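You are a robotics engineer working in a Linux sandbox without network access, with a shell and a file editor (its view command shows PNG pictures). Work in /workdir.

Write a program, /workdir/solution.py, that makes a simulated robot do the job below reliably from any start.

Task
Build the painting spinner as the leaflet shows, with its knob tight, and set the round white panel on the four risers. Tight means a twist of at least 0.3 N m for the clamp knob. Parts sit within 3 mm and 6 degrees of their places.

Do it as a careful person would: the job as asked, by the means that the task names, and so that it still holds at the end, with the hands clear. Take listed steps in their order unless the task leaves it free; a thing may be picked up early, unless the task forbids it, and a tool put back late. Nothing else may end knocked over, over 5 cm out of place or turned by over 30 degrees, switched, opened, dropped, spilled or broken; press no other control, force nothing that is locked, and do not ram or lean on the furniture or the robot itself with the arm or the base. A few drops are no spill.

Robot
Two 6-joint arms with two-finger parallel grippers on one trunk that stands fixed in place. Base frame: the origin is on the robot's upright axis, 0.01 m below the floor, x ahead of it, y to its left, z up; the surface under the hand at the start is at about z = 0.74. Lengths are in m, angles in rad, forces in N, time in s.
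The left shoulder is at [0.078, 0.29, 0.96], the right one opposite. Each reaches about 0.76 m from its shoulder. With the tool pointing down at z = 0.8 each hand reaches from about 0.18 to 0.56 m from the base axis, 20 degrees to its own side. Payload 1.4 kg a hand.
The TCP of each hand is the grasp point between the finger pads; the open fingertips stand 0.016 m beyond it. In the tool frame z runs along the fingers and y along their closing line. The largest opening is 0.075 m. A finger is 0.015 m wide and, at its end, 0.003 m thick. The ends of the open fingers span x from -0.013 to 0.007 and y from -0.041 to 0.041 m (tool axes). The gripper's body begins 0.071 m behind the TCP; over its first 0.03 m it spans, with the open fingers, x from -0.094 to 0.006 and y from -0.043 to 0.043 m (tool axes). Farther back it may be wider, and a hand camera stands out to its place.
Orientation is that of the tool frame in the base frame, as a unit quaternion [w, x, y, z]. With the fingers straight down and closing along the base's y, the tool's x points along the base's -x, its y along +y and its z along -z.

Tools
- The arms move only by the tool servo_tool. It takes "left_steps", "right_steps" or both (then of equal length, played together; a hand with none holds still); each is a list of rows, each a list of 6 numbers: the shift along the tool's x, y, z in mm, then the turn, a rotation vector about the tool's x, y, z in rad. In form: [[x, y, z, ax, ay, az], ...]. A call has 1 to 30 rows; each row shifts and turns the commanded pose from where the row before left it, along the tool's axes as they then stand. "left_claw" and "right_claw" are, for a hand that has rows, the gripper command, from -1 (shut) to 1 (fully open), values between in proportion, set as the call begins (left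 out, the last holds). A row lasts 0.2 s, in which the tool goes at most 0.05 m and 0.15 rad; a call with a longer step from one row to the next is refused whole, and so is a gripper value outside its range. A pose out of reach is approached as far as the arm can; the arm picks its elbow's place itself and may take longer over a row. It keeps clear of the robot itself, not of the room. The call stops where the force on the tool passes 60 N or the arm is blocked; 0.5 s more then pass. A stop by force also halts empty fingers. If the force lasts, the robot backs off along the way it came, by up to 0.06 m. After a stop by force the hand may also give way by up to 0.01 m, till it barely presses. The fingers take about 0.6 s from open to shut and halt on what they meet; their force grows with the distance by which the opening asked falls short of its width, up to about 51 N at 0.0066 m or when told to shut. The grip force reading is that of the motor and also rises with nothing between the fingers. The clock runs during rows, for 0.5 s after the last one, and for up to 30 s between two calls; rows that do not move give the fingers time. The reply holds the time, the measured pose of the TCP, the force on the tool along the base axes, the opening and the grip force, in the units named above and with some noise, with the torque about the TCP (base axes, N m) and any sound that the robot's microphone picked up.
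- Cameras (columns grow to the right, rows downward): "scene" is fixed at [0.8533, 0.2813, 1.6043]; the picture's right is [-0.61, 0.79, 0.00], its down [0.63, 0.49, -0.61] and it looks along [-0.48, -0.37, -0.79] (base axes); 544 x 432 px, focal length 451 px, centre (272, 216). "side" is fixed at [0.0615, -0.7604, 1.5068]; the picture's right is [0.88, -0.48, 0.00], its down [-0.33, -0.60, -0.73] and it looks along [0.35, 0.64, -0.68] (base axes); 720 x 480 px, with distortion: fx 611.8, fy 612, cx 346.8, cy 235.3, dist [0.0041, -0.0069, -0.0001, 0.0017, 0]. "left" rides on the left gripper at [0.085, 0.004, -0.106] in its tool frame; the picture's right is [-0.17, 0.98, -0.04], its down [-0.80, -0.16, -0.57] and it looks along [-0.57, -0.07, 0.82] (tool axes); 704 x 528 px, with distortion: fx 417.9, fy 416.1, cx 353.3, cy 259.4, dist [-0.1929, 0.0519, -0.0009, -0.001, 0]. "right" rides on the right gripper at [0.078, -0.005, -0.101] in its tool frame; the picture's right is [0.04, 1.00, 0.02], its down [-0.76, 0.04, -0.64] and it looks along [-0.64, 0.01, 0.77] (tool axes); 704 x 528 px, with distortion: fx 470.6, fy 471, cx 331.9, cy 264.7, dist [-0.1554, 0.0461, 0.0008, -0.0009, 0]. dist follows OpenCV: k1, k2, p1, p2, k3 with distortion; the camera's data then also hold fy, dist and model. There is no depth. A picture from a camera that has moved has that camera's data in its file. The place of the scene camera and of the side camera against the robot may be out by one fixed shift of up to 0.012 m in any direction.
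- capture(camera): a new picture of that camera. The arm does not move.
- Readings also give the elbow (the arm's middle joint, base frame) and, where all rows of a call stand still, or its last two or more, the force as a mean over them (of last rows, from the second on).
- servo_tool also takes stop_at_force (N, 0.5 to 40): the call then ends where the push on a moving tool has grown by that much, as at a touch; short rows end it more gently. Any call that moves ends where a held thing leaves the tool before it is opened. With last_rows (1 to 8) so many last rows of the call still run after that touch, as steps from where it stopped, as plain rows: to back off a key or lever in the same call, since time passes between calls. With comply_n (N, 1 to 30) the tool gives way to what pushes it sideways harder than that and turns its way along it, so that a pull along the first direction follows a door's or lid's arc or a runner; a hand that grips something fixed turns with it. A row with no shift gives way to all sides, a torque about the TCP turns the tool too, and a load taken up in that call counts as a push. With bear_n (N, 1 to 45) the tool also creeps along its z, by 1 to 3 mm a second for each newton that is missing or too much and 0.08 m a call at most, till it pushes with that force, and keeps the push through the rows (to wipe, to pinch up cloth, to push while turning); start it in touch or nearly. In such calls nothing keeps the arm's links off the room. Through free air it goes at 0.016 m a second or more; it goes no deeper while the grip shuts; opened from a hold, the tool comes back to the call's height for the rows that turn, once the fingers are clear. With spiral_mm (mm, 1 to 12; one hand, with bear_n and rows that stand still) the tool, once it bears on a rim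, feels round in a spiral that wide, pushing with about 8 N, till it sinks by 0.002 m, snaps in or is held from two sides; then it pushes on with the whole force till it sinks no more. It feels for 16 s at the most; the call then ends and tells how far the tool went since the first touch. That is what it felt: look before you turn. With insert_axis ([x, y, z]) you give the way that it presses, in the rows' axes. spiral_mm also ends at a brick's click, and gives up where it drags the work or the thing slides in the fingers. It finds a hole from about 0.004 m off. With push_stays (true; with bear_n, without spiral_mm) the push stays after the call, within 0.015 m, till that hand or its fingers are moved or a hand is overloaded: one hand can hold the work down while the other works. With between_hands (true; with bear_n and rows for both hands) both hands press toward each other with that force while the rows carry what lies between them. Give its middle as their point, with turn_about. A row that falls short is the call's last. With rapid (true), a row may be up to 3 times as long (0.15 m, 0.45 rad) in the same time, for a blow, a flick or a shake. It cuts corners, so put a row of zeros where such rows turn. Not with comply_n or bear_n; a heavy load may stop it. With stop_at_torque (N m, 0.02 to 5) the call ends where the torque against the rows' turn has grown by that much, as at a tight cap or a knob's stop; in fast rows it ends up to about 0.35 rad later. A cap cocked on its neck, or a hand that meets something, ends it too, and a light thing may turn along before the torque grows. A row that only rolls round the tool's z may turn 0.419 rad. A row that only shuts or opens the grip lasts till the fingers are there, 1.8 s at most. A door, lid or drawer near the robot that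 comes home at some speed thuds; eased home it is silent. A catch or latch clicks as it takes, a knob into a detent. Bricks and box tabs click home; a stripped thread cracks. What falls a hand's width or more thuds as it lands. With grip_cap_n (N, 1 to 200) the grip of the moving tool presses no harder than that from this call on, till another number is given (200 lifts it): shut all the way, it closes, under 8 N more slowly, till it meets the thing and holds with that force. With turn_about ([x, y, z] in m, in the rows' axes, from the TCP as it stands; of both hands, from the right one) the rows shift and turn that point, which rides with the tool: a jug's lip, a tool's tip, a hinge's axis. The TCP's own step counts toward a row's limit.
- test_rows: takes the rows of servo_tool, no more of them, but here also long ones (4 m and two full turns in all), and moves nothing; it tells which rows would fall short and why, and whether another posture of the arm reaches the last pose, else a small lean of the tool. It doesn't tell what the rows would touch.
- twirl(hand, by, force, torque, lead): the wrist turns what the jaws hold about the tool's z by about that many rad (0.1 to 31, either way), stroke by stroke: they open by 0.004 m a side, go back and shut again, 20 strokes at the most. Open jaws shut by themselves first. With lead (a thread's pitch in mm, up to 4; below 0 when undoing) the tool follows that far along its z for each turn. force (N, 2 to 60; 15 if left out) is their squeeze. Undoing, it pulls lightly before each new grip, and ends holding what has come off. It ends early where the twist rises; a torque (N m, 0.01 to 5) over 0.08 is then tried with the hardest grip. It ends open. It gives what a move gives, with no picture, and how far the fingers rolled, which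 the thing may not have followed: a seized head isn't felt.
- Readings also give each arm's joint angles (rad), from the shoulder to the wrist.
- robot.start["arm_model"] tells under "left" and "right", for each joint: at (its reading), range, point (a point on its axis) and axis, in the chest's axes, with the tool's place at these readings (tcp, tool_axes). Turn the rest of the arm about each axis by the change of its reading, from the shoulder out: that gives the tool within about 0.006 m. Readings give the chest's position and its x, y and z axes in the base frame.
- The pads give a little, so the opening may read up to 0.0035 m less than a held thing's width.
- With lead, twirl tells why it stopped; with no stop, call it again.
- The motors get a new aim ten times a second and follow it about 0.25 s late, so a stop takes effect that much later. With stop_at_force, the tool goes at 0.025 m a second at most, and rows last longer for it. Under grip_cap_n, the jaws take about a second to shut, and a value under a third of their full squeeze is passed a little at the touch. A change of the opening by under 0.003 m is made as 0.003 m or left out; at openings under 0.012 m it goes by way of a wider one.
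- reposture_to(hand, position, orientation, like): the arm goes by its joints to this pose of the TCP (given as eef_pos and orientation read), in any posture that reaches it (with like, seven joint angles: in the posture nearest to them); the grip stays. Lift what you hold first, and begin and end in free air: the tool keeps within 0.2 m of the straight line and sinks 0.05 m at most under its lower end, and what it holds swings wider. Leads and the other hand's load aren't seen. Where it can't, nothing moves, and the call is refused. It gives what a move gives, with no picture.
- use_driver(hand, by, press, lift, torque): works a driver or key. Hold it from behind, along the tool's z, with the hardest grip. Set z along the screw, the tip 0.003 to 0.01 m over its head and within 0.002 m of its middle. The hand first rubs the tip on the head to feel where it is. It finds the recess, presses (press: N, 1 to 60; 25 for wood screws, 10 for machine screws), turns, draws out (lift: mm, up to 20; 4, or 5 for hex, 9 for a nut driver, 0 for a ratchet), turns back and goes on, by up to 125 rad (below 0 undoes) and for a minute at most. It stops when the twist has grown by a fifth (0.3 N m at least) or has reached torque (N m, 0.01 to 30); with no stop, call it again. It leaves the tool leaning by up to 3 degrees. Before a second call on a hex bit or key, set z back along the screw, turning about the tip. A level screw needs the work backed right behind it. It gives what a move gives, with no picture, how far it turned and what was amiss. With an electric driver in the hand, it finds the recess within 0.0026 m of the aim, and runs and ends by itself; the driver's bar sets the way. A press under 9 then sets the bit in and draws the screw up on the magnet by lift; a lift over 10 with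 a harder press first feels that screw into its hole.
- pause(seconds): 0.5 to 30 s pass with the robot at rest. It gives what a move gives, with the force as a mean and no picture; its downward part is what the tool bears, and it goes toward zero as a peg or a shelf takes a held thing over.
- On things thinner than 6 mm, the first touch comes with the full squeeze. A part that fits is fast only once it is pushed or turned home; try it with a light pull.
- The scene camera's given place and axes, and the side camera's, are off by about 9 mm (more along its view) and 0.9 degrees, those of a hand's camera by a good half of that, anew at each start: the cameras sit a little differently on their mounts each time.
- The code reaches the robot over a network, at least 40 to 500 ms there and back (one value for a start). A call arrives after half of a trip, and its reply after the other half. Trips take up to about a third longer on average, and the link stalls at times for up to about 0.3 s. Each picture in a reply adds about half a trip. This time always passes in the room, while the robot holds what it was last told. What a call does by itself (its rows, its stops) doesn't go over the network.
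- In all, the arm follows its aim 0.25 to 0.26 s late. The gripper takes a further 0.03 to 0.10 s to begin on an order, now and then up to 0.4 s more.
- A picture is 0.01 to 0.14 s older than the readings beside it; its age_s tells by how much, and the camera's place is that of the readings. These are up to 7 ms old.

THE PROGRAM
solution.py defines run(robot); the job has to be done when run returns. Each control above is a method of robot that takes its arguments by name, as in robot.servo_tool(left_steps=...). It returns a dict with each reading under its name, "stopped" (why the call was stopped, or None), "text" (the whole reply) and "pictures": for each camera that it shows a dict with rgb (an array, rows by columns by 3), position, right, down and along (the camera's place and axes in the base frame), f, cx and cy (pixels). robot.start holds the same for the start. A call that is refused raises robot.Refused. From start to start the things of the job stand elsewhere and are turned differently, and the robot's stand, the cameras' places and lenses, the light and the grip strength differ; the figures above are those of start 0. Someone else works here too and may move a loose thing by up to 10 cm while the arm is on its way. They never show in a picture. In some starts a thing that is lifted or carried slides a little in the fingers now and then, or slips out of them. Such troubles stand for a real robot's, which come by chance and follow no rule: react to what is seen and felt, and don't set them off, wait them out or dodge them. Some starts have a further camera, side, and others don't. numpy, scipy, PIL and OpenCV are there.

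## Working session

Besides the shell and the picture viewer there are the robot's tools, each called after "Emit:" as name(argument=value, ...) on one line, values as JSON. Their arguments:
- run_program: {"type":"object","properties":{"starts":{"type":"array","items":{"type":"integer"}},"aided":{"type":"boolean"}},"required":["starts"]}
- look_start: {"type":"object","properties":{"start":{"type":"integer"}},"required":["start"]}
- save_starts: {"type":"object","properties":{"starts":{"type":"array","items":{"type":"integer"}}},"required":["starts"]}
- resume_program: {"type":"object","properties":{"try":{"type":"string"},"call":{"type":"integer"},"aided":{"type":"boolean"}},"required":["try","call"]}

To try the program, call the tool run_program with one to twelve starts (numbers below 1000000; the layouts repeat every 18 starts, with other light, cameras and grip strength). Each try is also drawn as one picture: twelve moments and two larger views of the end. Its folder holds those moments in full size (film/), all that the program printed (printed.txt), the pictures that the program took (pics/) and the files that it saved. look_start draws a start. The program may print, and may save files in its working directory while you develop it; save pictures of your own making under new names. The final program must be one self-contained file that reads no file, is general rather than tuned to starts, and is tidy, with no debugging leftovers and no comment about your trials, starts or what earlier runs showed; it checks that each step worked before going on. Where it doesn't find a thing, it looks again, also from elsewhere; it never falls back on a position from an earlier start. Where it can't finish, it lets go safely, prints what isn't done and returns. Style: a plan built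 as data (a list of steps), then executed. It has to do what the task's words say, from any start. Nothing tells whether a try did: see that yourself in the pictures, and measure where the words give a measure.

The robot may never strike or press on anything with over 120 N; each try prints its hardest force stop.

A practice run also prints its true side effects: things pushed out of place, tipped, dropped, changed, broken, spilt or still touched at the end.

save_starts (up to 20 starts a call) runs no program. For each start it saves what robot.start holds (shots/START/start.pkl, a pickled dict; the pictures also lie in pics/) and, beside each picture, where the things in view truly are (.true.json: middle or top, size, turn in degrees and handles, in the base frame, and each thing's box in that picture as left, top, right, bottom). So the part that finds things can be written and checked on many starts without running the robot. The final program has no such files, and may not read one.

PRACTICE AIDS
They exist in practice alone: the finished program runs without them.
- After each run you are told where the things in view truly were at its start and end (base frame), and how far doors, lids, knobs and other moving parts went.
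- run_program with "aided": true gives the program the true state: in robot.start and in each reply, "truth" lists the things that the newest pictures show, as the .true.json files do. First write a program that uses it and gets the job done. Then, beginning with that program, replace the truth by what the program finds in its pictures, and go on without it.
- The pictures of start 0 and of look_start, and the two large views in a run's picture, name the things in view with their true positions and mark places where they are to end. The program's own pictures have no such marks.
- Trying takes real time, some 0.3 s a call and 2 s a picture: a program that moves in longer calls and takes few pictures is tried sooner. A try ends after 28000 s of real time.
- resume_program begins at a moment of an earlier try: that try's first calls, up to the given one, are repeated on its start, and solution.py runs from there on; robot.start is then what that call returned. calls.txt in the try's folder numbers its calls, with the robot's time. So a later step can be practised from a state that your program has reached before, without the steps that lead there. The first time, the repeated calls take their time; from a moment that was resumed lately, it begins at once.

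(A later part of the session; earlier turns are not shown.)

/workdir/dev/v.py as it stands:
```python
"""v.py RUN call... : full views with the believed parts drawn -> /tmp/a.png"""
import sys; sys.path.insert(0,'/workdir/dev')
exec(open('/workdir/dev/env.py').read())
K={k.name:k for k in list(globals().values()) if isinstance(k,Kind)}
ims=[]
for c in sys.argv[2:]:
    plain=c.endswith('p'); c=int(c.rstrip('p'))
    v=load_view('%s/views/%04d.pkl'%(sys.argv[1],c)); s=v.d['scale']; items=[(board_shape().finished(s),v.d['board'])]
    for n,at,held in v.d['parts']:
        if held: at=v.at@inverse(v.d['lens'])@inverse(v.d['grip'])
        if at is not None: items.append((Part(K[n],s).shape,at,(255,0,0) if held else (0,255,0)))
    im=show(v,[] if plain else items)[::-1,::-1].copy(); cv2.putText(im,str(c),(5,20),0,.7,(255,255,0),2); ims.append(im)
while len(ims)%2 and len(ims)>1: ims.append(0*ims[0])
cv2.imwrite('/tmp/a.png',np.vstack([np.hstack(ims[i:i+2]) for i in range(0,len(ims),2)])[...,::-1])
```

Emit:
run_program(starts=[228,219,216,217,218,220,221,222,224,225,230,232], aided=true)

```text
start 228: the program ran to its end; ended at 2092 s after 904 calls; force stops 0; side effects: spinner washer on the floor; picture: runs/045_start228/film.png
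truly, at the start (base frame, m): spacer collar middle [0.717, 0.229, 0.763], turned -59.0 degrees; ball bearing middle [0.638, 0.329, 0.746], turned -24.0 degrees; drip shield middle [0.412, 0.189, 0.755], turned 143.0 degrees; spinner hub middle [0.47, 0.259, 0.784], turned 178.0 degrees; wide washer middle [0.557, 0.176, 0.77], turned -98.0 degrees; spinner arm middle [0.586, 0.024, 0.762], turned -14.0 degrees; spinner arm middle [0.561, 0.116, 0.762], turned 174.0 degrees; panel riser middle [0.446, -0.215, 0.783], turned -33.0 degrees; panel riser middle [0.498, -0.219, 0.783], turned 110.0 degrees; panel riser middle [0.549, -0.224, 0.783], turned 168.0 degrees; panel riser middle [0.601, -0.228, 0.783], turned 67.0 degrees; round painting panel middle [0.555, -0.345, 0.812], turned -82.0 degrees; clamp knob middle [0.502, 0.199, 0.763], turned -45.0 degrees
truly, at the end (base frame, m): spacer collar middle [0.572, -0.089, 0.785], turned -97.0 degrees; ball bearing middle [0.572, -0.089, 0.798], turned -49.0 degrees; drip shield middle [0.572, -0.089, 0.808], turned 113.0 degrees; spinner hub middle [0.572, -0.089, 0.842], turned -29.0 degrees; wide washer middle [0.082, 0.337, 0.011], turned 77.0 degrees; spinner arm middle [0.572, -0.089, 0.855], turned -29.0 degrees; spinner arm middle [0.573, -0.089, 0.855], turned -119.0 degrees; panel riser middle [0.446, -0.215, 0.783], turned -33.0 degrees; panel riser middle [0.498, -0.219, 0.783], turned 110.0 degrees; panel riser middle [0.549, -0.224, 0.783], turned 168.0 degrees; panel riser middle [0.601, -0.228, 0.783], turned 67.0 degrees; round painting panel middle [0.555, -0.345, 0.812], turned -82.0 degrees; clamp knob middle [0.492, 0.056, 0.763], turned -107.0 degrees; spinner work board middle [0.561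, -0.088, 0.773], turned -95.0 degrees; spinner foot middle [0.572, -0.089, 0.796], turned -95.0 degrees
Could not yet put the drip shield on the bearing: the left arm stopped short: stopped in row 10 (left hand): the held thing left the tool; the commanded pose is now the measured one
Could not yet put the washer on the stud: the right arm stopped short: stopped in row 10 (right hand): the held thing left the tool; the commanded pose is now the measured one
Could not yet put the washer on the stud: there is no way to bring the washer to its place
Could not yet put the washer on the stud: there is no way to bring the washer to its place
Could not yet put the washer on the stud: there is no way to bring the washer to its place
Could not yet put the washer on the stud: the washer is not where it was
Could not yet put the washer on the stud: the fingers missed the washer
Could not yet put the washer on the stud: there is no way to bring the washer to its place
Could not yet put the washer on the stud: there is no way to bring the washer to its place
Could not yet put the washer on the stud: there is no way to bring the washer to its place
Not done: put the washer on the stud; screw the clamp knob tight; set riser 1 in its arm's middle hole; set riser 2 in its arm's middle hole; set riser 3 in its arm's middle hole; set riser 4 in its arm's middle hole; see that all four risers stand; lay the panel on the risers

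start 219: the program ran to its end; ended at 1533 s after 708 calls; force stops 0; side effects: none; picture: runs/045_start219/film.png
truly, at the start (base frame, m): spacer collar middle [0.203, 0.268, 0.739], turned -157.0 degrees; ball bearing middle [0.232, 0.018, 0.752], turned -166.0 degrees; drip shield middle [0.557, 0.297, 0.746], turned 143.0 degrees; spinner hub middle [0.501, 0.225, 0.776], turned -131.0 degrees; wide washer middle [0.352, 0.23, 0.761], turned -89.0 degrees; spinner arm middle [0.382, 0.117, 0.753], turned -178.0 degrees; spinner arm middle [0.381, 0.158, 0.753], turned -180.0 degrees; panel riser middle [0.278, -0.177, 0.775], turned -54.0 degrees; panel riser middle [0.331, -0.177, 0.775], turned -81.0 degrees; panel riser middle [0.383, -0.176, 0.775], turned -95.0 degrees; panel riser middle [0.436, -0.176, 0.775], turned 41.0 degrees; round painting panel middle [0.402, -0.345, 0.805], turned 72.0 degrees; clamp knob middle [0.411, 0.232, 0.755], turned 47.0 degrees; spinner foot middle [0.392, -0.038, 0.789], turned -90.0 degrees; spinner work board middle [0.382, -0.038, 0.765], turned -90.0 degrees; spinner leaflet middle [0.683, -0.027, 0.869], turned -86.0 degrees
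truly, at the end (base frame, m): spacer collar middle [0.392, -0.038, 0.777], turned 53.0 degrees; ball bearing middle [0.392, -0.038, 0.791], turned -157.0 degrees; drip shield middle [0.392, -0.038, 0.801], turned 73.0 degrees; spinner hub middle [0.392, -0.038, 0.835], turned -143.0 degrees; wide washer middle [0.392, -0.038, 0.857], turned -122.0 degrees; spinner arm middle [0.392, -0.038, 0.849], turned 127.0 degrees; spinner arm middle [0.392, -0.038, 0.849], turned 38.0 degrees; panel riser middle [0.471, 0.024, 0.869], turned -131.0 degrees; panel riser middle [0.453, -0.119, 0.869], turned 86.0 degrees; panel riser middle [0.312, -0.1, 0.869], turned -69.0 degrees; panel riser middle [0.33, 0.042, 0.869], turned -12.0 degrees; round painting panel middle [0.39, -0.038, 0.886], turned 91.0 degrees; clamp knob middle [0.392, -0.038, 0.866], turned -116.0 degrees; spinner work board middle [0.383, -0.038, 0.765], turned -90.0 degrees; spinner foot middle [0.392, -0.038, 0.789], turned -90.0 degrees
Could not yet set riser 2 in its arm's middle hole: the left arm stopped short: out of reach
The spinner is built.

start 216: the program ran to its end; ended at 1355 s after 769 calls; force stops 0; side effects: none; picture: runs/045_start216/film.png
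truly, at the start (base frame, m): spacer collar middle [0.31, 0.21, 0.762], turned -139.0 degrees; ball bearing middle [0.575, 0.118, 0.761], turned -116.0 degrees; drip shield middle [0.402, 0.273, 0.745], turned -113.0 degrees; spinner hub middle [0.524, 0.235, 0.784], turned -151.0 degrees; wide washer middle [0.403, 0.102, 0.77], turned -97.0 degrees; spinner arm middle [0.454, -0.03, 0.762], turned -170.0 degrees; spinner arm middle [0.44, 0.025, 0.762], turned -170.0 degrees; panel riser middle [0.363, -0.305, 0.783], turned -17.0 degrees; panel riser middle [0.415, -0.3, 0.783], turned 21.0 degrees; panel riser middle [0.467, -0.295, 0.783], turned 154.0 degrees; panel riser middle [0.519, -0.291, 0.783], turned -67.0 degrees; round painting panel middle [0.501, -0.424, 0.813], turned -15.0 degrees; clamp knob middle [0.263, 0.066, 0.756], turned 133.0 degrees; spinner foot middle [0.464, -0.158, 0.796], turned -85.0 degrees; spinner work board middle [0.455, -0.159, 0.773], turned -85.0 degrees
truly, at the end (base frame, m): spacer collar middle [0.465, -0.158, 0.785], turned 146.0 degrees; ball bearing middle [0.464, -0.158, 0.798], turned -166.0 degrees; drip shield middle [0.464, -0.158, 0.809], turned -113.0 degrees; spinner hub middle [0.464, -0.158, 0.843], turned 123.0 degrees; spinner arm middle [0.464, -0.158, 0.856], turned 124.0 degrees; spinner arm middle [0.464, -0.158, 0.856], turned -147.0 degrees; panel riser middle [0.548, -0.104, 0.876], turned -66.0 degrees; panel riser middle [0.521, -0.241, 0.876], turned 0.0 degrees; panel riser middle [0.408, -0.076, 0.876], turned -173.0 degrees; panel riser middle [0.381, -0.213, 0.876], turned -2.0 degrees; round painting panel middle [0.463, -0.159, 0.893], turned 19.0 degrees; clamp knob middle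 [0.464, -0.158, 0.873], turned -142.0 degrees; spinner work board middle [0.455, -0.159, 0.773], turned -85.0 degrees; spinner foot middle [0.465, -0.158, 0.796], turned -85.0 degrees
Could not yet put the hub on the spindle: the hub is not where it was
Could not yet lay the other arm across it, notch down: the spinner arm doesn't sit in its place
The spinner is built.

start 217: the program ran to its end; ended at 1254 s after 669 calls; force stops 0; side effects: none; picture: runs/045_start217/film.png
truly, at the start (base frame, m): spacer collar middle [0.539, 0.316, 0.746], turned 87.0 degrees; ball bearing middle [0.317, 0.153, 0.744], turned 172.0 degrees; drip shield middle [0.559, 0.177, 0.74], turned 90.0 degrees; spinner hub middle [0.436, 0.311, 0.767], turned 13.0 degrees; wide washer middle [0.365, 0.175, 0.753], turned 89.0 degrees; spinner arm middle [0.404, 0.044, 0.745], turned 174.0 degrees; spinner arm middle [0.407, 0.094, 0.745], turned 180.0 degrees; panel riser middle [0.294, -0.223, 0.766], turned 52.0 degrees; panel riser middle [0.345, -0.222, 0.766], turned 19.0 degrees; panel riser middle [0.397, -0.222, 0.766], turned -8.0 degrees; panel riser middle [0.448, -0.221, 0.766], turned -28.0 degrees; round painting panel middle [0.405, -0.394, 0.795], turned -130.0 degrees; clamp knob middle [0.531, -0.016, 0.746], turned -22.0 degrees; spinner foot middle [0.405, -0.086, 0.779], turned -89.0 degrees; spinner work board middle [0.395, -0.086, 0.756], turned -89.0 degrees; spinner leaflet middle [0.688, -0.107, 0.857], turned -90.0 degrees
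truly, at the end (base frame, m): spacer collar middle [0.405, -0.088, 0.768], turned 28.0 degrees; ball bearing middle [0.405, -0.088, 0.781], turned -101.0 degrees; drip shield middle [0.405, -0.087, 0.791], turned 82.0 degrees; spinner hub middle [0.405, -0.088, 0.825], turned 55.0 degrees; wide washer middle [0.405, -0.088, 0.846], turned -46.0 degrees; spinner arm middle [0.405, -0.088, 0.838], turned 145.0 degrees; spinner arm middle [0.405, -0.088, 0.838], turned -123.0 degrees; panel riser middle [0.46, -0.005, 0.858], turned 81.0 degrees; panel riser middle [0.487, -0.144, 0.858], turned -57.0 degrees; panel riser middle [0.324, -0.031, 0.858], turned -57.0 degrees; panel riser middle [0.351, -0.171, 0.859], turned 10.0 degrees; round painting panel middle [0.405, -0.087, 0.874], turned -88.0 degrees; clamp knob middle [0.405, -0.087, 0.855], turned 15.0 degrees; spinner work board middle [0.395, -0.086, 0.756], turned -89.0 degrees; spinner foot middle [0.405, -0.087, 0.779], turned -89.0 degrees
Could not yet put the ball bearing on the collar: the fingers missed the ball bearing
The spinner is built.

start 218: the program ran to its end; ended at 1420 s after 830 calls; force stops 0; side effects: none; picture: runs/045_start218/film.png
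truly, at the start (base frame, m): spacer collar middle [0.655, 0.125, 0.762], turned 162.0 degrees; ball bearing middle [0.346, 0.183, 0.76], turned -62.0 degrees; drip shield middle [0.62, 0.257, 0.759], turned 168.0 degrees; spinner hub middle [0.495, 0.262, 0.784], turned -108.0 degrees; wide washer middle [0.477, 0.134, 0.769], turned 72.0 degrees; spinner arm middle [0.523, -0.001, 0.761], turned -165.0 degrees; spinner arm middle [0.521, 0.077, 0.761], turned -176.0 degrees; panel riser middle [0.413, -0.283, 0.783], turned 58.0 degrees; panel riser middle [0.467, -0.281, 0.783], turned -175.0 degrees; panel riser middle [0.52, -0.28, 0.783], turned 61.0 degrees; panel riser middle [0.574, -0.278, 0.783], turned -140.0 degrees; round painting panel middle [0.52, -0.451, 0.813], turned -126.0 degrees; clamp knob middle [0.334, -0.125, 0.746], turned 71.0 degrees; spinner foot middle [0.526, -0.138, 0.797], turned -88.0 degrees; spinner work board middle [0.516, -0.138, 0.773], turned -88.0 degrees
truly, at the end (base frame, m): spacer collar middle [0.527, -0.138, 0.785], turned 145.0 degrees; ball bearing middle [0.527, -0.138, 0.799], turned -143.0 degrees; drip shield middle [0.526, -0.138, 0.809], turned 57.0 degrees; spinner hub middle [0.526, -0.138, 0.844], turned 23.0 degrees; wide washer middle [0.526, -0.139, 0.866], turned 97.0 degrees; spinner arm middle [0.526, -0.138, 0.858], turned -67.0 degrees; spinner arm middle [0.526, -0.138, 0.858], turned -156.0 degrees; panel riser middle [0.485, -0.043, 0.879], turned -4.0 degrees; panel riser middle [0.62, -0.096, 0.879], turned -111.0 degrees; panel riser middle [0.432, -0.181, 0.879], turned 119.0 degrees; panel riser middle [0.567, -0.233, 0.879], turned -155.0 degrees; round painting panel middle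 [0.526, -0.137, 0.896], turned -89.0 degrees; clamp knob middle [0.526, -0.138, 0.876], turned -150.0 degrees; spinner work board middle [0.516, -0.138, 0.773], turned -88.0 degrees; spinner foot middle [0.526, -0.138, 0.797], turned -88.0 degrees
Could not yet put the spacer collar on the spindle: the spacer collar is not where it was
The spinner is built.

start 220: the program ran to its end; ended at 1509 s after 777 calls; force stops 0; side effects: none; picture: runs/045_start220/film.png
truly, at the start (base frame, m): spacer collar middle [0.616, 0.225, 0.744], turned -126.0 degrees; ball bearing middle [0.546, 0.163, 0.742], turned 19.0 degrees; drip shield middle [0.508, 0.282, 0.741], turned 157.0 degrees; spinner hub middle [0.584, 0.303, 0.766], turned 95.0 degrees; wide washer middle [0.49, 0.188, 0.751], turned 93.0 degrees; spinner arm middle [0.524, 0.045, 0.743], turned 175.0 degrees; spinner arm middle [0.507, 0.112, 0.743], turned -172.0 degrees; panel riser middle [0.406, -0.224, 0.765], turned 45.0 degrees; panel riser middle [0.46, -0.224, 0.765], turned 54.0 degrees; panel riser middle [0.513, -0.225, 0.765], turned -102.0 degrees; panel riser middle [0.567, -0.226, 0.765], turned 2.0 degrees; round painting panel middle [0.543, -0.363, 0.795], turned -65.0 degrees; clamp knob middle [0.705, 0.191, 0.728], turned -146.0 degrees; spinner foot middle [0.525, -0.084, 0.779], turned -91.0 degrees; spinner work board middle [0.515, -0.084, 0.755], turned -91.0 degrees
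truly, at the end (base frame, m): spacer collar middle [0.525, -0.083, 0.767], turned 159.0 degrees; ball bearing middle [0.525, -0.083, 0.78], turned 30.0 degrees; drip shield middle [0.526, -0.084, 0.791], turned 96.0 degrees; spinner hub middle [0.526, -0.083, 0.826], turned 70.0 degrees; wide washer middle [0.526, -0.084, 0.848], turned 110.0 degrees; spinner arm middle [0.526, -0.083, 0.84], turned 160.0 degrees; spinner arm middle [0.526, -0.083, 0.84], turned -111.0 degrees; panel riser middle [0.406, -0.224, 0.765], turned 45.0 degrees; panel riser middle [0.46, -0.224, 0.765], turned 54.0 degrees; panel riser middle [0.513, -0.225, 0.765], turned -102.0 degrees; panel riser middle [0.567, -0.226, 0.765], turned 2.0 degrees; round painting panel middle [0.543, -0.363, 0.795], turned -65.0 degrees; clamp knob middle [0.727, 0.163, 0.728], turned -130.0 degrees; spinner work board middle [0.515, -0.084, 0.755], turned -91.0 degrees; spinner foot middle [0.525, -0.084, 0.779], turned -91.0 degrees
Could not yet put the spacer collar on the spindle: the spacer collar is not where it was
Could not yet put the ball bearing on the collar: the fingers missed the ball bearing
Could not yet put the ball bearing on the collar: the fingers missed the ball bearing
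Could not yet put the ball bearing on the collar: the spinner arm is not where it was
Could not yet put the ball bearing on the collar: the left hand met something
Could not yet put the ball bearing on the collar: the left hand met something
Could not yet put the hub on the spindle: the hub is not where it was
Could not yet screw the clamp knob tight: the fingers missed the clamp knob
Could not yet screw the clamp knob tight: the left hand met something
Could not yet screw the clamp knob tight: the fingers missed the clamp knob
Could not yet screw the clamp knob tight: the fingers missed the clamp knob
Could not yet screw the clamp knob tight: the fingers missed the clamp knob
Could not yet screw the clamp knob tight: the clamp knob is not where it was
Could not yet screw the clamp knob tight: the clamp knob is not where it was
Could not yet screw the clamp knob tight: the clamp knob is not where it was
Could not yet screw the clamp knob tight: the clamp knob is not where it was
Not done: screw the clamp knob tight; set riser 1 in its arm's middle hole; set riser 2 in its arm's middle hole; set riser 3 in its arm's middle hole; set riser 4 in its arm's middle hole; see that all four risers stand; lay the panel on the risers

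start 221: the program ran to its end; ended at 1416 s after 774 calls; force stops 0; side effects: none; picture: runs/045_start221/film.png
truly, at the start (base frame, m): spacer collar middle [0.431, 0.258, 0.75], turned -60.0 degrees; ball bearing middle [0.38, 0.211, 0.749], turned 68.0 degrees; drip shield middle [0.544, 0.27, 0.748], turned -97.0 degrees; spinner hub middle [0.494, 0.374, 0.757], turned 86.0 degrees; wide washer middle [0.479, 0.209, 0.757], turned 104.0 degrees; spinner arm middle [0.498, 0.065, 0.75], turned -174.0 degrees; spinner arm middle [0.496, 0.138, 0.75], turned -164.0 degrees; panel riser middle [0.45, -0.193, 0.77], turned -160.0 degrees; panel riser middle [0.5, -0.187, 0.77], turned 103.0 degrees; panel riser middle [0.551, -0.181, 0.77], turned 129.0 degrees; panel riser middle [0.602, -0.175, 0.77], turned -155.0 degrees; round painting panel middle [0.581, -0.343, 0.8], turned 48.0 degrees; clamp knob middle [0.345, 0.314, 0.751], turned 49.0 degrees
truly, at the end (base frame, m): spacer collar middle [0.547, -0.046, 0.773], turned -86.0 degrees; ball bearing middle [0.546, -0.046, 0.786], turned -15.0 degrees; drip shield middle [0.546, -0.046, 0.796], turned 171.0 degrees; spinner hub middle [0.546, -0.046, 0.829], turned -57.0 degrees; spinner arm middle [0.546, -0.046, 0.842], turned 123.0 degrees; spinner arm middle [0.546, -0.046, 0.842], turned 35.0 degrees; panel riser middle [0.601, -0.128, 0.862], turned 135.0 degrees; panel riser middle [0.465, -0.102, 0.862], turned 30.0 degrees; panel riser middle [0.627, 0.01, 0.862], turned 53.0 degrees; panel riser middle [0.492, 0.036, 0.862], turned 49.0 degrees; round painting panel middle [0.547, -0.047, 0.879], turned 89.0 degrees; clamp knob middle [0.546, -0.046,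 0.859], turned 9.0 degrees; spinner work board middle [0.536, -0.047, 0.761], turned -83.0 degrees
Could not yet lay the panel on the risers: the panel seems to have moved
The spinner is built.

start 222: the program ran to its end; ended at 1193 s after 658 calls; force stops 0; side effects: none; picture: runs/045_start222/film.png
truly, at the start (base frame, m): spacer collar middle [0.569, 0.182, 0.749], turned 20.0 degrees; ball bearing middle [0.635, 0.103, 0.743], turned -57.0 degrees; drip shield middle [0.436, 0.243, 0.746], turned -17.0 degrees; spinner hub middle [0.577, 0.236, 0.77], turned 156.0 degrees; wide washer middle [0.443, 0.109, 0.756], turned -116.0 degrees; spinner arm middle [0.45, -0.04, 0.748], turned -179.0 degrees; spinner arm middle [0.479, 0.026, 0.748], turned -7.0 degrees; panel riser middle [0.335, -0.277, 0.769], turned 143.0 degrees; panel riser middle [0.386, -0.282, 0.769], turned -147.0 degrees; panel riser middle [0.437, -0.286, 0.769], turned -39.0 degrees; panel riser middle [0.488, -0.29, 0.769], turned -157.0 degrees; round painting panel middle [0.417, -0.446, 0.798], turned -71.0 degrees; clamp knob middle [0.305, -0.157, 0.749], turned -161.0 degrees; spinner foot middle [0.457, -0.152, 0.782], turned -95.0 degrees; spinner work board middle [0.448, -0.152, 0.76], turned -95.0 degrees
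truly, at the end (base frame, m): spacer collar middle [0.457, -0.153, 0.771], turned -82.0 degrees; ball bearing middle [0.457, -0.153, 0.784], turned -157.0 degrees; drip shield middle [0.457, -0.153, 0.794], turned -101.0 degrees; spinner hub middle [0.457, -0.153, 0.828], turned 140.0 degrees; wide washer middle [0.457, -0.153, 0.849], turned -81.0 degrees; spinner arm middle [0.457, -0.153, 0.841], turned -129.0 degrees; spinner arm middle [0.457, -0.153, 0.841], turned -38.0 degrees; panel riser middle [0.519, -0.076, 0.861], turned 74.0 degrees; panel riser middle [0.534, -0.214, 0.861], turned 24.0 degrees; panel riser middle [0.395, -0.23, 0.861], turned -31.0 degrees; panel riser middle [0.38, -0.092, 0.861], turned 61.0 degrees; round painting panel middle [0.456, -0.153, 0.877], turned -25.0 degrees; clamp knob middle [0.457, -0.153, 0.858], turned 19.0 degrees; spinner work board middle [0.448, -0.152, 0.76], turned -95.0 degrees; spinner foot middle [0.457, -0.153, 0.782], turned -95.0 degrees
The spinner is built.

start 224: the program ran to its end; ended at 1291 s after 731 calls; force stops 0; side effects: none; picture: runs/045_start224/film.png
truly, at the start (base frame, m): spacer collar middle [0.318, -0.051, 0.746], turned 91.0 degrees; ball bearing middle [0.641, 0.129, 0.754], turned 103.0 degrees; drip shield middle [0.484, 0.183, 0.753], turned -170.0 degrees; spinner hub middle [0.55, 0.342, 0.757], turned -17.0 degrees; wide washer middle [0.465, 0.133, 0.763], turned 95.0 degrees; spinner arm middle [0.502, -0.021, 0.755], turned -171.0 degrees; spinner arm middle [0.485, 0.07, 0.755], turned 169.0 degrees; panel riser middle [0.401, -0.262, 0.775], turned 142.0 degrees; panel riser middle [0.451, -0.26, 0.775], turned -20.0 degrees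; panel riser middle [0.502, -0.259, 0.775], turned 89.0 degrees; panel riser middle [0.553, -0.258, 0.775], turned 26.0 degrees; round painting panel middle [0.514, -0.423, 0.805], turned -100.0 degrees; clamp knob middle [0.476, 0.293, 0.741], turned -155.0 degrees; spinner foot middle [0.508, -0.125, 0.789], turned -89.0 degrees; spinner work board middle [0.499, -0.125, 0.766], turned -89.0 degrees
truly, at the end (base frame, m): spacer collar middle [0.51, -0.127, 0.778], turned -167.0 degrees; ball bearing middle [0.511, -0.128, 0.791], turned 67.0 degrees; drip shield middle [0.51, -0.127, 0.801], turned 91.0 degrees; spinner hub middle [0.511, -0.128, 0.834], turned -150.0 degrees; wide washer middle [0.511, -0.127, 0.855], turned 42.0 degrees; spinner arm middle [0.511, -0.128, 0.847], turned -149.0 degrees; spinner arm middle [0.51, -0.127, 0.847], turned 121.0 degrees; panel riser middle [0.595, -0.078, 0.867], turned 81.0 degrees; panel riser middle [0.562, -0.211, 0.867], turned -35.0 degrees; panel riser middle [0.46, -0.044, 0.867], turned -78.0 degrees; panel riser middle [0.426, -0.177, 0.867], turned 25.0 degrees; round painting panel middle [0.512, -0.128, 0.883], turned -64.0 degrees; clamp knob middle [0.511, -0.128, 0.864], turned 66.0 degrees; spinner work board middle [0.499, -0.125, 0.766], turned -89.0 degrees; spinner foot middle [0.51, -0.127, 0.789], turned -89.0 degrees
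Could not yet put the spacer collar on the spindle: the spacer collar is not where it was
The spinner is built.

start 225: the program ran to its end; ended at 1192 s after 694 calls; force stops 0; side effects: none; picture: runs/045_start225/film.png
truly, at the start (base frame, m): spacer collar middle [0.671, 0.186, 0.747], turned -89.0 degrees; ball bearing middle [0.39, 0.114, 0.755], turned -4.0 degrees; drip shield middle [0.408, 0.252, 0.754], turned -153.0 degrees; spinner hub middle [0.593, 0.164, 0.78], turned -24.0 degrees; wide washer middle [0.448, 0.111, 0.765], turned 83.0 degrees; spinner arm middle [0.439, -0.067, 0.756], turned -154.0 degrees; spinner arm middle [0.496, 0.047, 0.756], turned -163.0 degrees; panel riser middle [0.394, -0.315, 0.778], turned -94.0 degrees; panel riser middle [0.449, -0.312, 0.778], turned -121.0 degrees; panel riser middle [0.503, -0.308, 0.778], turned -73.0 degrees; panel riser middle [0.558, -0.305, 0.778], turned -133.0 degrees; round painting panel middle [0.536, -0.454, 0.81], turned -43.0 degrees; clamp knob middle [0.331, 0.082, 0.758], turned -149.0 degrees; spinner foot middle [0.505, -0.165, 0.793], turned -87.0 degrees; spinner work board middle [0.495, -0.165, 0.769], turned -87.0 degrees
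truly, at the end (base frame, m): spacer collar middle [0.505, -0.164, 0.781], turned -162.0 degrees; ball bearing middle [0.505, -0.165, 0.795], turned -89.0 degrees; drip shield middle [0.505, -0.164, 0.806], turned -11.0 degrees; spinner hub middle [0.505, -0.165, 0.841], turned -59.0 degrees; wide washer middle [0.504, -0.165, 0.863], turned 38.0 degrees; spinner arm middle [0.504, -0.165, 0.855], turned -149.0 degrees; spinner arm middle [0.504, -0.165, 0.855], turned 122.0 degrees; panel riser middle [0.594, -0.111, 0.876], turned -124.0 degrees; panel riser middle [0.561, -0.253, 0.876], turned -141.0 degrees; panel riser middle [0.415, -0.219, 0.876], turned -174.0 degrees; panel riser middle [0.448, -0.076, 0.876], turned -54.0 degrees; round painting panel middle [0.503, -0.165, 0.894], turned -11.0 degrees; clamp knob middle [0.504, -0.165, 0.873], turned -15.0 degrees; spinner work board middle [0.495, -0.165, 0.769], turned -87.0 degrees; spinner foot middle [0.505, -0.165, 0.793], turned -87.0 degrees
The spinner is built.

start 230: the program ran to its end; ended at 1516 s after 737 calls; force stops 0; side effects: none; picture: runs/045_start230/film.png
truly, at the start (base frame, m): spacer collar middle [0.266, 0.352, 0.747], turned -155.0 degrees; ball bearing middle [0.365, 0.231, 0.755], turned 94.0 degrees; drip shield middle [0.405, 0.308, 0.754], turned -123.0 degrees; spinner hub middle [0.547, 0.216, 0.779], turned 21.0 degrees; wide washer middle [0.42, 0.199, 0.764], turned 91.0 degrees; spinner arm middle [0.455, 0.057, 0.756], turned -174.0 degrees; spinner arm middle [0.436, 0.143, 0.756], turned -178.0 degrees; panel riser middle [0.382, -0.207, 0.777], turned 61.0 degrees; panel riser middle [0.434, -0.202, 0.777], turned 36.0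 degrees; panel riser middle [0.486, -0.197, 0.777], turned 106.0 degrees; panel riser middle [0.537, -0.193, 0.777], turned -37.0 degrees; round painting panel middle [0.533, -0.346, 0.807], turned 66.0 degrees; clamp knob middle [0.518, 0.37, 0.749], turned -175.0 degrees; spinner foot middle [0.482, -0.06, 0.791], turned -85.0 degrees; spinner work board middle [0.473, -0.061, 0.768], turned -85.0 degrees
truly, at the end (base frame, m): spacer collar middle [0.485, -0.061, 0.78], turned -14.0 degrees; ball bearing middle [0.485, -0.061, 0.793], turned 78.0 degrees; drip shield middle [0.485, -0.061, 0.803], turned 154.0 degrees; spinner hub middle [0.484, -0.061, 0.837], turned 37.0 degrees; wide washer middle [0.484, -0.062, 0.858], turned 85.0 degrees; spinner arm middle [0.484, -0.061, 0.85], turned -142.0 degrees; spinner arm middle [0.484, -0.061, 0.85], turned 129.0 degrees; panel riser middle [0.563, 0.001, 0.871], turned 12.0 degrees; panel riser middle [0.547, -0.139, 0.87], turned 14.0 degrees; panel riser middle [0.422, 0.017, 0.871], turned -118.0 degrees; panel riser middle [0.406, -0.123, 0.871], turned 151.0 degrees; round painting panel middle [0.486, -0.061, 0.887], turned 104.0 degrees; clamp knob middle [0.484, -0.061, 0.868], turned 57.0 degrees; spinner work board middle [0.473, -0.061, 0.768], turned -85.0 degrees; spinner foot middle [0.484, -0.061, 0.791], turned -85.0 degrees
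Could not yet put the ball bearing on the collar: the ball bearing is not where it was
The spinner is built.

start 232: the program ran to its end; ended at 1238 s after 656 calls; force stops 0; side effects: none; picture: runs/045_start232/film.png
truly, at the start (base frame, m): spacer collar middle [0.566, 0.07, 0.744], turned -163.0 degrees; ball bearing middle [0.389, 0.068, 0.742], turned 109.0 degrees; drip shield middle [0.357, -0.106, 0.741], turned -93.0 degrees; spinner hub middle [0.552, -0.095, 0.765], turned 15.0 degrees; wide washer middle [0.49, 0.037, 0.751], turned 101.0 degrees; spinner arm middle [0.61, 0.203, 0.728], turned -5.0 degrees; spinner arm middle [0.5, -0.038, 0.743], turned -180.0 degrees; panel riser middle [0.385, -0.358, 0.764], turned 45.0 degrees; panel riser middle [0.437, -0.361, 0.764], turned 104.0 degrees; panel riser middle [0.488, -0.365, 0.764], turned -166.0 degrees; panel riser middle [0.54, -0.369, 0.764], turned -154.0 degrees; round painting panel middle [0.488, -0.538, 0.794], turned -92.0 degrees; clamp knob middle [0.431, -0.1, 0.744], turned 67.0 degrees; spinner foot middle [0.508, -0.229, 0.778], turned -94.0 degrees; spinner work board middle [0.498, -0.229, 0.755], turned -94.0 degrees
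truly, at the end (base frame, m): spacer collar middle [0.508, -0.229, 0.766], turned 124.0 degrees; ball bearing middle [0.508, -0.229, 0.779], turned 23.0 degrees; drip shield middle [0.508, -0.229, 0.79], turned -131.0 degrees; spinner hub middle [0.507, -0.229, 0.824], turned 12.0 degrees; wide washer middle [0.508, -0.23, 0.845], turned 24.0 degrees; spinner arm middle [0.507, -0.229, 0.837], turned -77.0 degrees; spinner arm middle [0.508, -0.229, 0.837], turned -167.0 degrees; panel riser middle [0.605, -0.207, 0.857], turned -10.0 degrees; panel riser middle [0.53, -0.327, 0.857], turned 4.0 degrees; panel riser middle [0.485, -0.132, 0.857], turned 19.0 degrees; panel riser middle [0.41, -0.251, 0.857], turned 27.0 degrees; round painting panel middle [0.506, -0.229, 0.874], turned -51.0 degrees; clamp knob middle [0.507, -0.229, 0.854], turned 128.0 degrees; spinner work board middle [0.498, -0.229, 0.755], turned -94.0 degrees; spinner foot middle [0.508, -0.229, 0.778], turned -94.0 degrees
The spinner is built.
```

```bash
cd /workdir; W=165 dev/tr 045_start220 40 330 "tie\|CHECKP\| foot \|rotor\|sink\| spot \|fetch\|riser\|hover" | head -70; echo; W=165 dev/tr 045_start217 80 150 "tie\|CHECKP\| foot \|rotor\|sink\| spot \|fetch\|riser\|hover" | head -12
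```

```text
43 fit#6 confirm washer sc .35 n504 [480.3 195.2 758.6] tilt .0 [.23 -1.77 -.01] [.35]
43 fit#7 found panel sc .76 n667 [541.6 -357.2 803.2] tilt .1 [True] ['pa(543 -363 795 y-65 t0)']
43 fit#8 found clamp knob sc .70 n378 [696.8 201.7 736.1] tilt .0 [True] ['kn(705 191 728 y-146 t0)']
43 fit#9 found drip shield sc .82 n899 [496.4 290. 748.4] tilt .0 [True] ['sh(508 282 741 y157 t0)']
43 fit#10 found ball bearing sc .64 n1139 [536.7 171.5 749.3] tilt .0 [True] ['be(546 163 742 y19 t0)']
43 runs on .68 .25
43 fit#11 found spinner arm sc .71 n1689 [498.6 119.6 750.3] tilt 180.0 [True] ['ar(507 112 743 y-172 t180)']
43 runs on .20 .10
43 runs on .67 .22
43 fit#12 found spinner arm sc .73 n1462 [516.8 51.9 749.7] tilt .1 [True] ['ar(524 45 743 y175 t0)']
43 fit#13 found hub sc .53 n1081 [574. 312.1 773.9] tilt .0 [True] ['hu(584 303 766 y95 t0)']
43 fit#14 found spacer collar sc .70 n564 [606.3 235. 751.3] tilt .0 [True] ['co(616 225 744 y-126 t0)']
43 take spacer collar left 2.34 lean 32.00 32.00
47 fit#15 confirm spacer collar sc .19 n118 [603.7 230.3 751.3] tilt .0 [-2.58 -4.72 -0.] [.33]
47 TROUBLE put the spacer collar on the spindle the spacer collar is not where it was ['fit_part', 'take', 'reach_for', 'approach', 'refresh', 'refresh']
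70 fit#16 found spacer collar sc .48 n585 [606.4 238. 751.3] tilt .0 [True] ['co(616 225 744 y-126 t0)']
70 take spacer collar left 2.64 lean 32.00 32.00
73 fit#17 confirm spacer collar sc .42 n117 [605. 230.2 751.3] tilt .0 [-1.42 -7.75 -.02] [.45]
81 gripped 25.80 27.44 [-.87 -.86 .22 0. 0. 0.]
83 fit#18 held spacer collar sc .36 n75 [603.1 231.3 772.5] tilt 2.1 [-1.53 .14 -.2 -.29 1.46 .19]
88 fit#19 held spacer collar sc .58 n112 [532. -76.3 860.6] tilt 1.7 [-2.92 -.1 3.67 -.14 -.77 .09]
88 lined [12.82 -.88 86.75] co(539 -86 852 y160 t3) fo(525 -84 779 y-91 t0) hu(633 252 766 y94 t0)
98 blocked [1.41 -2.45 61.02] co(531 -83 830 y159 t3) fo(525 -84 779 y-91 t0)
101 fit#20 held spacer collar sc .61 n115 [522.4 -73. 855.] tilt .4 [-.97 -.06 1.18 -.02 -.2 .01]
101 lined [3.06 2.19 81.16] co(529 -82 847 y159 t1) fo(525 -84 779 y-91 t0) hu(633 252 766 y94 t0)
111 blocked [2.69 -2.7 59.51] co(529 -87 830 y159 t2) fo(525 -84 779 y-91 t0)
112 wiggled [4.44 -3. 59.53] [-.2 -.8 8.1] co(531 -88 830 y159 t3) fo(525 -84 779 y-91 t0)
115 fit#21 held spacer collar sc .59 n114 [521.8 -78.5 863.1] tilt 1.2 [.13 -.05 -.15 .03 0 -.02]
115 lined [2.44 -3.31 89.29] co(528 -87 855 y159 t2) fo(525 -84 779 y-91 t0) hu(633 252 766 y94 t0)
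143 fit#22 seated spacer collar sc .62 n177 [519.6 -75.4 773.7] tilt .1 [.11 -.13 -.12 -.13 .01 0.] ['co(525 -84 767 y158 t0)']
143 take ball bearing left 2.13 lean 31.99 32.00
148 fit#23 confirm ball bearing sc .50 n228 [535.7 169.3 749.2] tilt .0 [-.96 -2.2 -.01] [.5]
152 gripped .00 37.24 [-.64 -.66 -.55 0. 0. -0.]
152 TROUBLE put the ball bearing on the collar the fingers missed the ball bearing ['fit_part', 'take', 'close_on']
169 fit#24 found ball bearing sc .71 n681 [553.9 162. 749.5] tilt .0 [True] ['be(562 151 742 y-2 t0)']
169 take ball bearing left 2.77 lean 40.00 40.00
172 fit#25 confirm ball bearing sc .47 n227 [552.6 161.8 749.5] tilt .0 [-1.24 -.21 .01] [.47]
176 gripped .00 37.24 [-1.84 1.46 -1.33 .01 0. 0.]
176 TROUBLE put the ball bearing on the collar the fingers missed the ball bearing ['fit_part', 'take', 'close_on']
193 fit#26 found ball bearing sc .67 n520 [559. 149.7 749.2] tilt .0 [True] ['be(569 144 742 y-7 t0)']
193 take spinner arm left 6.04 lean .03 8.00
196 fit#27 confirm spinner arm sc .06 n206 [502.3 113.5 750.3] tilt 180.0 [3.73 -6.04 -0.] [.24]
204 take ball bearing left 2.68 lean 39.99 40.00
208 fit#28 confirm ball bearing sc .52 n228 [561.1 149.9 749.2] tilt .0 [2.12 .26 -.03] [.52]
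216 TROUBLE put the ball bearing on the collar the left hand met something ['fit_part', 'take', 'reach_for', 'settle']
226 take ball bearing left 2.56 lean 39.97 40.00
230 fit#29 confirm ball bearing sc .51 n227 [558.7 149.4 749.2] tilt .0 [-2.47 -.53 -.03] [.51]
238 TROUBLE put the ball bearing on the collar the left hand met something ['fit_part', 'take', 'reach_for', 'settle']
248 take ball bearing left 3.23 lean 40.01 40.00
252 fit#30 confirm ball bearing sc .57 n227 [559.3 156.4 749.1] tilt .0 [.65 7.01 -.03] [.57]
259 gripped 35.60 37.24 [.24 -.56 .18 0 0 -.01]
261 fit#31 held ball bearing sc .73 n177 [558.5 154.6 770.1] tilt 1.1 [-1.58 -.07 1.08 .04 .28 -.04]
266 fit#32 held ball bearing sc .60 n221 [523.1 -72. 857.4] tilt .3 [.94 .04 -1.24 -.03 .19 .02]
266 lined [4.6 3.82 69.68] be(529 -79 850 y30 t1) fo(525 -84 779 y-91 t0) hu(633 252 766 y94 t0)
287 fit#33 seated ball bearing sc .63 n377 [519. -76. 787.7] tilt .1 [-.06 .15 .18 .11 -.1 0.] ['be(525 -84 781 y29 t0)']
287 take drip shield left 2.35 lean 32.02 32.00
292 fit#34 confirm drip shield sc .68 n181 [499.7 289.6 748.4] tilt .0 [3.3 -.48 -.02] [.68]
297 gripped 53.50 54.87 [-1.25 .81 -.12 0 .01 0.]
299 fit#35 held drip shield sc .68 n146 [502. 286.9 765.2] tilt .7 [1.66 0. 3.12 -.21 .53 .13]
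304 fit#36 held drip shield sc .53 n259 [516. -77.5 856.] tilt .1 [-.05 -.07 .06 0 .03 0.]
304 lined [-3.33 -1.69 57.67] sh(522 -85 849 y95 t0) fo(525 -84 779 y-91 t0) hu(633 252 766 y94 t0)
323 fit#37 seated drip shield sc .76 n317 [519.5 -75.9 798.3] tilt .1 [.1 -.07 -.06 -.13 .03 -0.] ['sh(525 -84 791 y95 t0)']
323 take hub left 2.37 lean 39.98 40.00
329 fit#38 confirm hub sc .01 n337 [571.9 310.4 773.9] tilt .0 [-2.1 -1.76 -.01] [.01]
329 TROUBLE put the hub on the spindle the hub is not where it was ['fit_part', 'take', 'reach_for', 'approach', 'refresh', 'refresh']

85 fit#18 seated spacer collar sc .64 n180 [397.1 -82.9 771.] tilt .3 [.04 .01 -.41 -.03 .29 -0.] ['co(404 -86 768 y47 t0)']
85 take ball bearing right .47 lean 15.99 16.00
89 fit#19 confirm ball bearing sc .57 n226 [307.5 155.8 748.] tilt .0 [.64 -.48 -0.] [.57]
93 gripped .00 35.50 [-.34 -.41 .43 0 0. -.01]
93 TROUBLE put the ball bearing on the collar the fingers missed the ball bearing ['fit_part', 'take', 'close_on']
112 fit#20 found ball bearing sc .78 n669 [303.4 220.8 748.1] tilt .0 [True] ['be(314 217 744 y168 t0)']
112 take ball bearing left .86 lean 16.01 16.00
115 fit#21 confirm ball bearing sc .61 n205 [303.5 220.8 748.1] tilt .0 [.09 -.03 -.01] [.61]
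119 gripped 34.60 35.50 [.68 -.61 .04 0 0 0.]
121 fit#22 held ball bearing sc .63 n185 [305.6 220.1 769.9] tilt 1.3 [-.78 -.12 .83 -.14 1.24 -.04]
127 fit#23 held ball bearing sc .61 n274 [395.9 -81.3 850.1] tilt .2 [.47 -.01 -.7 -.15 .17 -.04]
127 lined [-.87 1.14 65.63] be(404 -85 847 y-77 t2) fo(405 -86 779 y-89 t0) hu(436 311 767 y13 t0)
```

```bash
cd /workdir && cat dev/tr; grep -E "^[0-9]+ +(view|[lr] |left|right)" runs/045_start220/trace.txt | head -3; grep -v "fit#\|spot\|take\|runs on" runs/045_start220/trace.txt | awk '$1<=180' | grep -v "tie\|foot\|sink\|lined\|hover\|blocked\|wiggl\|CHECK\|TROUB\|gripp" | cut -c1-110 | head -64; cd dev; python v.py 045_start220 47 73 148 172
```

```text
#!/bin/bash
# tr RUN FROM TO [exclude]
awk -v a=${2:-0} -v b=${3:-99999} '$1>=a && $1<=b' /workdir/runs/$1/trace.txt | grep -v " view \|  spot${4:+\|$4}" | sed 's/  */ /g; s/\[ /[/g; s/ \]/]/g; s/-0\. /0 /g; s/\b0\.\([0-9]\)/.\1/g; s/ t[0-9]* / /' | cut -c1-${W:-170}
6 t9 view r sc 0.66 n518 chg 6.6 2.35 trim 0.0 0.01 s0.9516
8 t12 view r sc 0.61 n450 chg 4.0 2.77 trim 0.2 0.07 s0.9825
10 t16 view r sc 0.64 n403 chg 5.6 0.50 trim 0.1 0.09 s0.9774
12 t18 view r sc 0.61 n517 chg 0.6 0.23 trim 0.3 0.09 s0.9775
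14 t22 view r sc 0.68 n450 chg 2.6 0.41 trim 0.4 0.08 s0.9722
16 t26 view r sc 0.66 n514 chg 1.0 0.31 trim 0.4 0.11 s0.9728
18 t30 view r sc 0.67 n467 chg 1.2 0.34 trim 0.4 0.20 s0.9750
20 t33 view r sc 0.66 n492 chg 1.7 0.12 trim 0.4 0.09 s0.9751
22 t35 view r sc 0.63 n441 chg 0.6 0.20 trim 0.4 0.16 s0.9754
25 t42 view l sc 0.67 n372 chg 18.2 4.94 trim 0.0 0.01 s0.9753
27 t45 view l sc 0.69 n427 chg 16.4 0.96 trim 1.0 0.42 s0.9783
29 t51 view l sc 0.75 n349 chg 4.4 1.41 trim 0.5 0.20 s0.9762
31 t55 view l sc 0.67 n445 chg 12.5 1.19 trim 4.6 1.07 s0.9757
33 t58 view l sc 0.63 n117 chg 2.9 0.76 trim 1.0 0.27 s0.9760
35 t61 view l sc 0.81 n163 chg 2.6 0.75 trim 0.9 0.23 s0.9769
37 t64 view l sc 0.80 n148 chg 2.8 1.11 trim 0.9 0.50 s0.9783
39 t66 view l sc 0.75 n26 chg 0.0 0.00 trim 0.0 0.00 s0.9783
41 t68 view l sc 0.81 n86 chg 5.5 1.23 trim 2.1 0.71 s0.9787
43 t72 view l sc 0.78 n52 chg 3.5 0.60 trim 0.6 0.39 s0.9792
43 t72 view r sc 0.66 n518 chg 0.2 0.10 trim 0.1 0.10 s0.9793
43 t72 view r sc 0.61 n450 chg 0.6 0.13 trim 0.6 0.13 s0.9793
43 t72 view r sc 0.65 n403 chg 0.4 0.07 trim 0.4 0.07 s0.9793
43 t72 view r sc 0.61 n517 chg 0.3 0.13 trim 0.3 0.13 s0.9793
43 t72 view r sc 0.68 n450 chg 0.7 0.12 trim 0.7 0.12 s0.9793
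43 t72 view r sc 0.66 n514 chg 0.4 0.11 trim 0.4 0.11 s0.9793
43 t72 view r sc 0.67 n467 chg 0.5 0.17 trim 0.5 0.17 s0.9793
43 t72 view r sc 0.66 n492 chg 0.3 0.04 trim 0.3 0.04 s0.9793
43 t72 view r sc 0.62 n441 chg 0.4 0.18 trim 0.4 0.18 s0.9794
43 t72 view l sc 0.67 n372 chg 2.2 0.75 trim 2.2 0.75 s0.9793
43 t72 view l sc 0.69 n427 chg 2.0 0.57 trim 2.0 0.57 s0.9794
43 t72 view l sc 0.75 n349 chg 4.4 1.04 trim 4.3 1.04 s0.9794
43 t72 view l sc 0.66 n446 chg 3.8 0.84 trim 3.8 0.83 s0.9794
43 t72 view l sc 0.78 n130 chg 2.4 0.45 trim 1.2 0.41 s0.9798
43 t72 view l sc 0.81 n163 chg 0.4 0.24 trim 0.4 0.23 s0.9799
43 t72 view l sc 0.81 n148 chg 0.7 0.41 trim 0.7 0.42 s0.9799
43 t72 view l sc 0.75 n26 chg 0.0 0.00 trim 0.0 0.00 s0.9799
43 t72 view l sc 0.81 n86 chg 2.5 0.92 trim 2.5 0.92 s0.9799
43 t72 view l sc 0.78 n52 chg 0.6 0.36 trim 0.6 0.36 s0.9799
47 t108 view l sc 0.73 n29 chg 0.0 0.00 trim 0.0 0.00 s0.9799
52 t119 view r sc 0.75 n173 chg 0.6 0.07 trim 0.3 0.06 s0.9799
54 t122 view r sc 0.73 n181 chg 0.5 0.15 trim 0.4 0.13 s0.9799
56 t125 view r sc 0.71 n207 chg 0.7 0.21 trim 0.4 0.13 s0.9799
60 t134 view l sc 0.57 n61 chg 2.2 0.69 trim 1.6 0.56 s0.9799
62 t137 view l sc 0.79 n44 chg 0.7 0.20 trim 0.3 0.12 s0.9799
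64 t140 view l sc 0.49 n53 chg 3.3 1.03 trim 1.6 0.49 s0.9799
66 t152 view l sc 0.42 n56 chg 2.0 0.85 trim 1.5 0.73 s0.9799
68 t155 view l sc 0.60 n38 chg 2.7 0.39 trim 1.6 0.31 s0.9799
70 t158 view l sc 0.64 n44 chg 5.4 0.87 trim 4.0 0.73 s0.9799
73 t166 view l sc 0.56 n31 chg 4.9 0.64 trim 2.6 0.32 s0.9799
83 t178 view l sc 0.69 n23 chg 0.0 0.00 trim 0.0 0.00 s0.9799
87 t189 view l sc 0.73 n84 chg 4.8 1.10 trim 1.0 0.41 s0.9799
88 t189 view r sc 0.70 n184 chg 0.4 0.21 trim 0.2 0.10 s0.9799
100 t204 view l sc 0.73 n83 chg 2.8 0.50 trim 1.3 0.38 s0.9799
101 t204 view r sc 0.70 n182 chg 0.2 0.11 trim 0.1 0.07 s0.9799
114 t222 view l sc 0.72 n86 chg 2.1 0.59 trim 1.3 0.47 s0.9799
115 t222 view r sc 0.69 n184 chg 0.2 0.07 trim 0.1 0.05 s0.9799
142 t255 view r sc 0.72 n181 chg 0.1 0.06 trim 0.1 0.05 s0.9799
143 t255 view l sc 0.72 n86 chg 1.2 0.28 trim 0.6 0.23 s0.9799
148 t267 view l sc 0.61 n150 chg 1.5 0.35 trim 0.5 0.23 s0.9799
157 t285 view r sc 0.71 n165 chg 0.2 0.10 trim 0.2 0.08 s0.9799
159 t288 view r sc 0.73 n180 chg 0.7 0.15 trim 0.6 0.14 s0.9799
161 t291 view r sc 0.66 n204 chg 0.7 0.14 trim 0.6 0.12 s0.9799
165 t301 view l sc 0.64 n65 chg 1.7 0.46 trim 1.1 0.38 s0.9799
167 t304 view l sc 0.79 n45 chg 1.4 0.41 trim 1.0 0.32 s0.9799
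```

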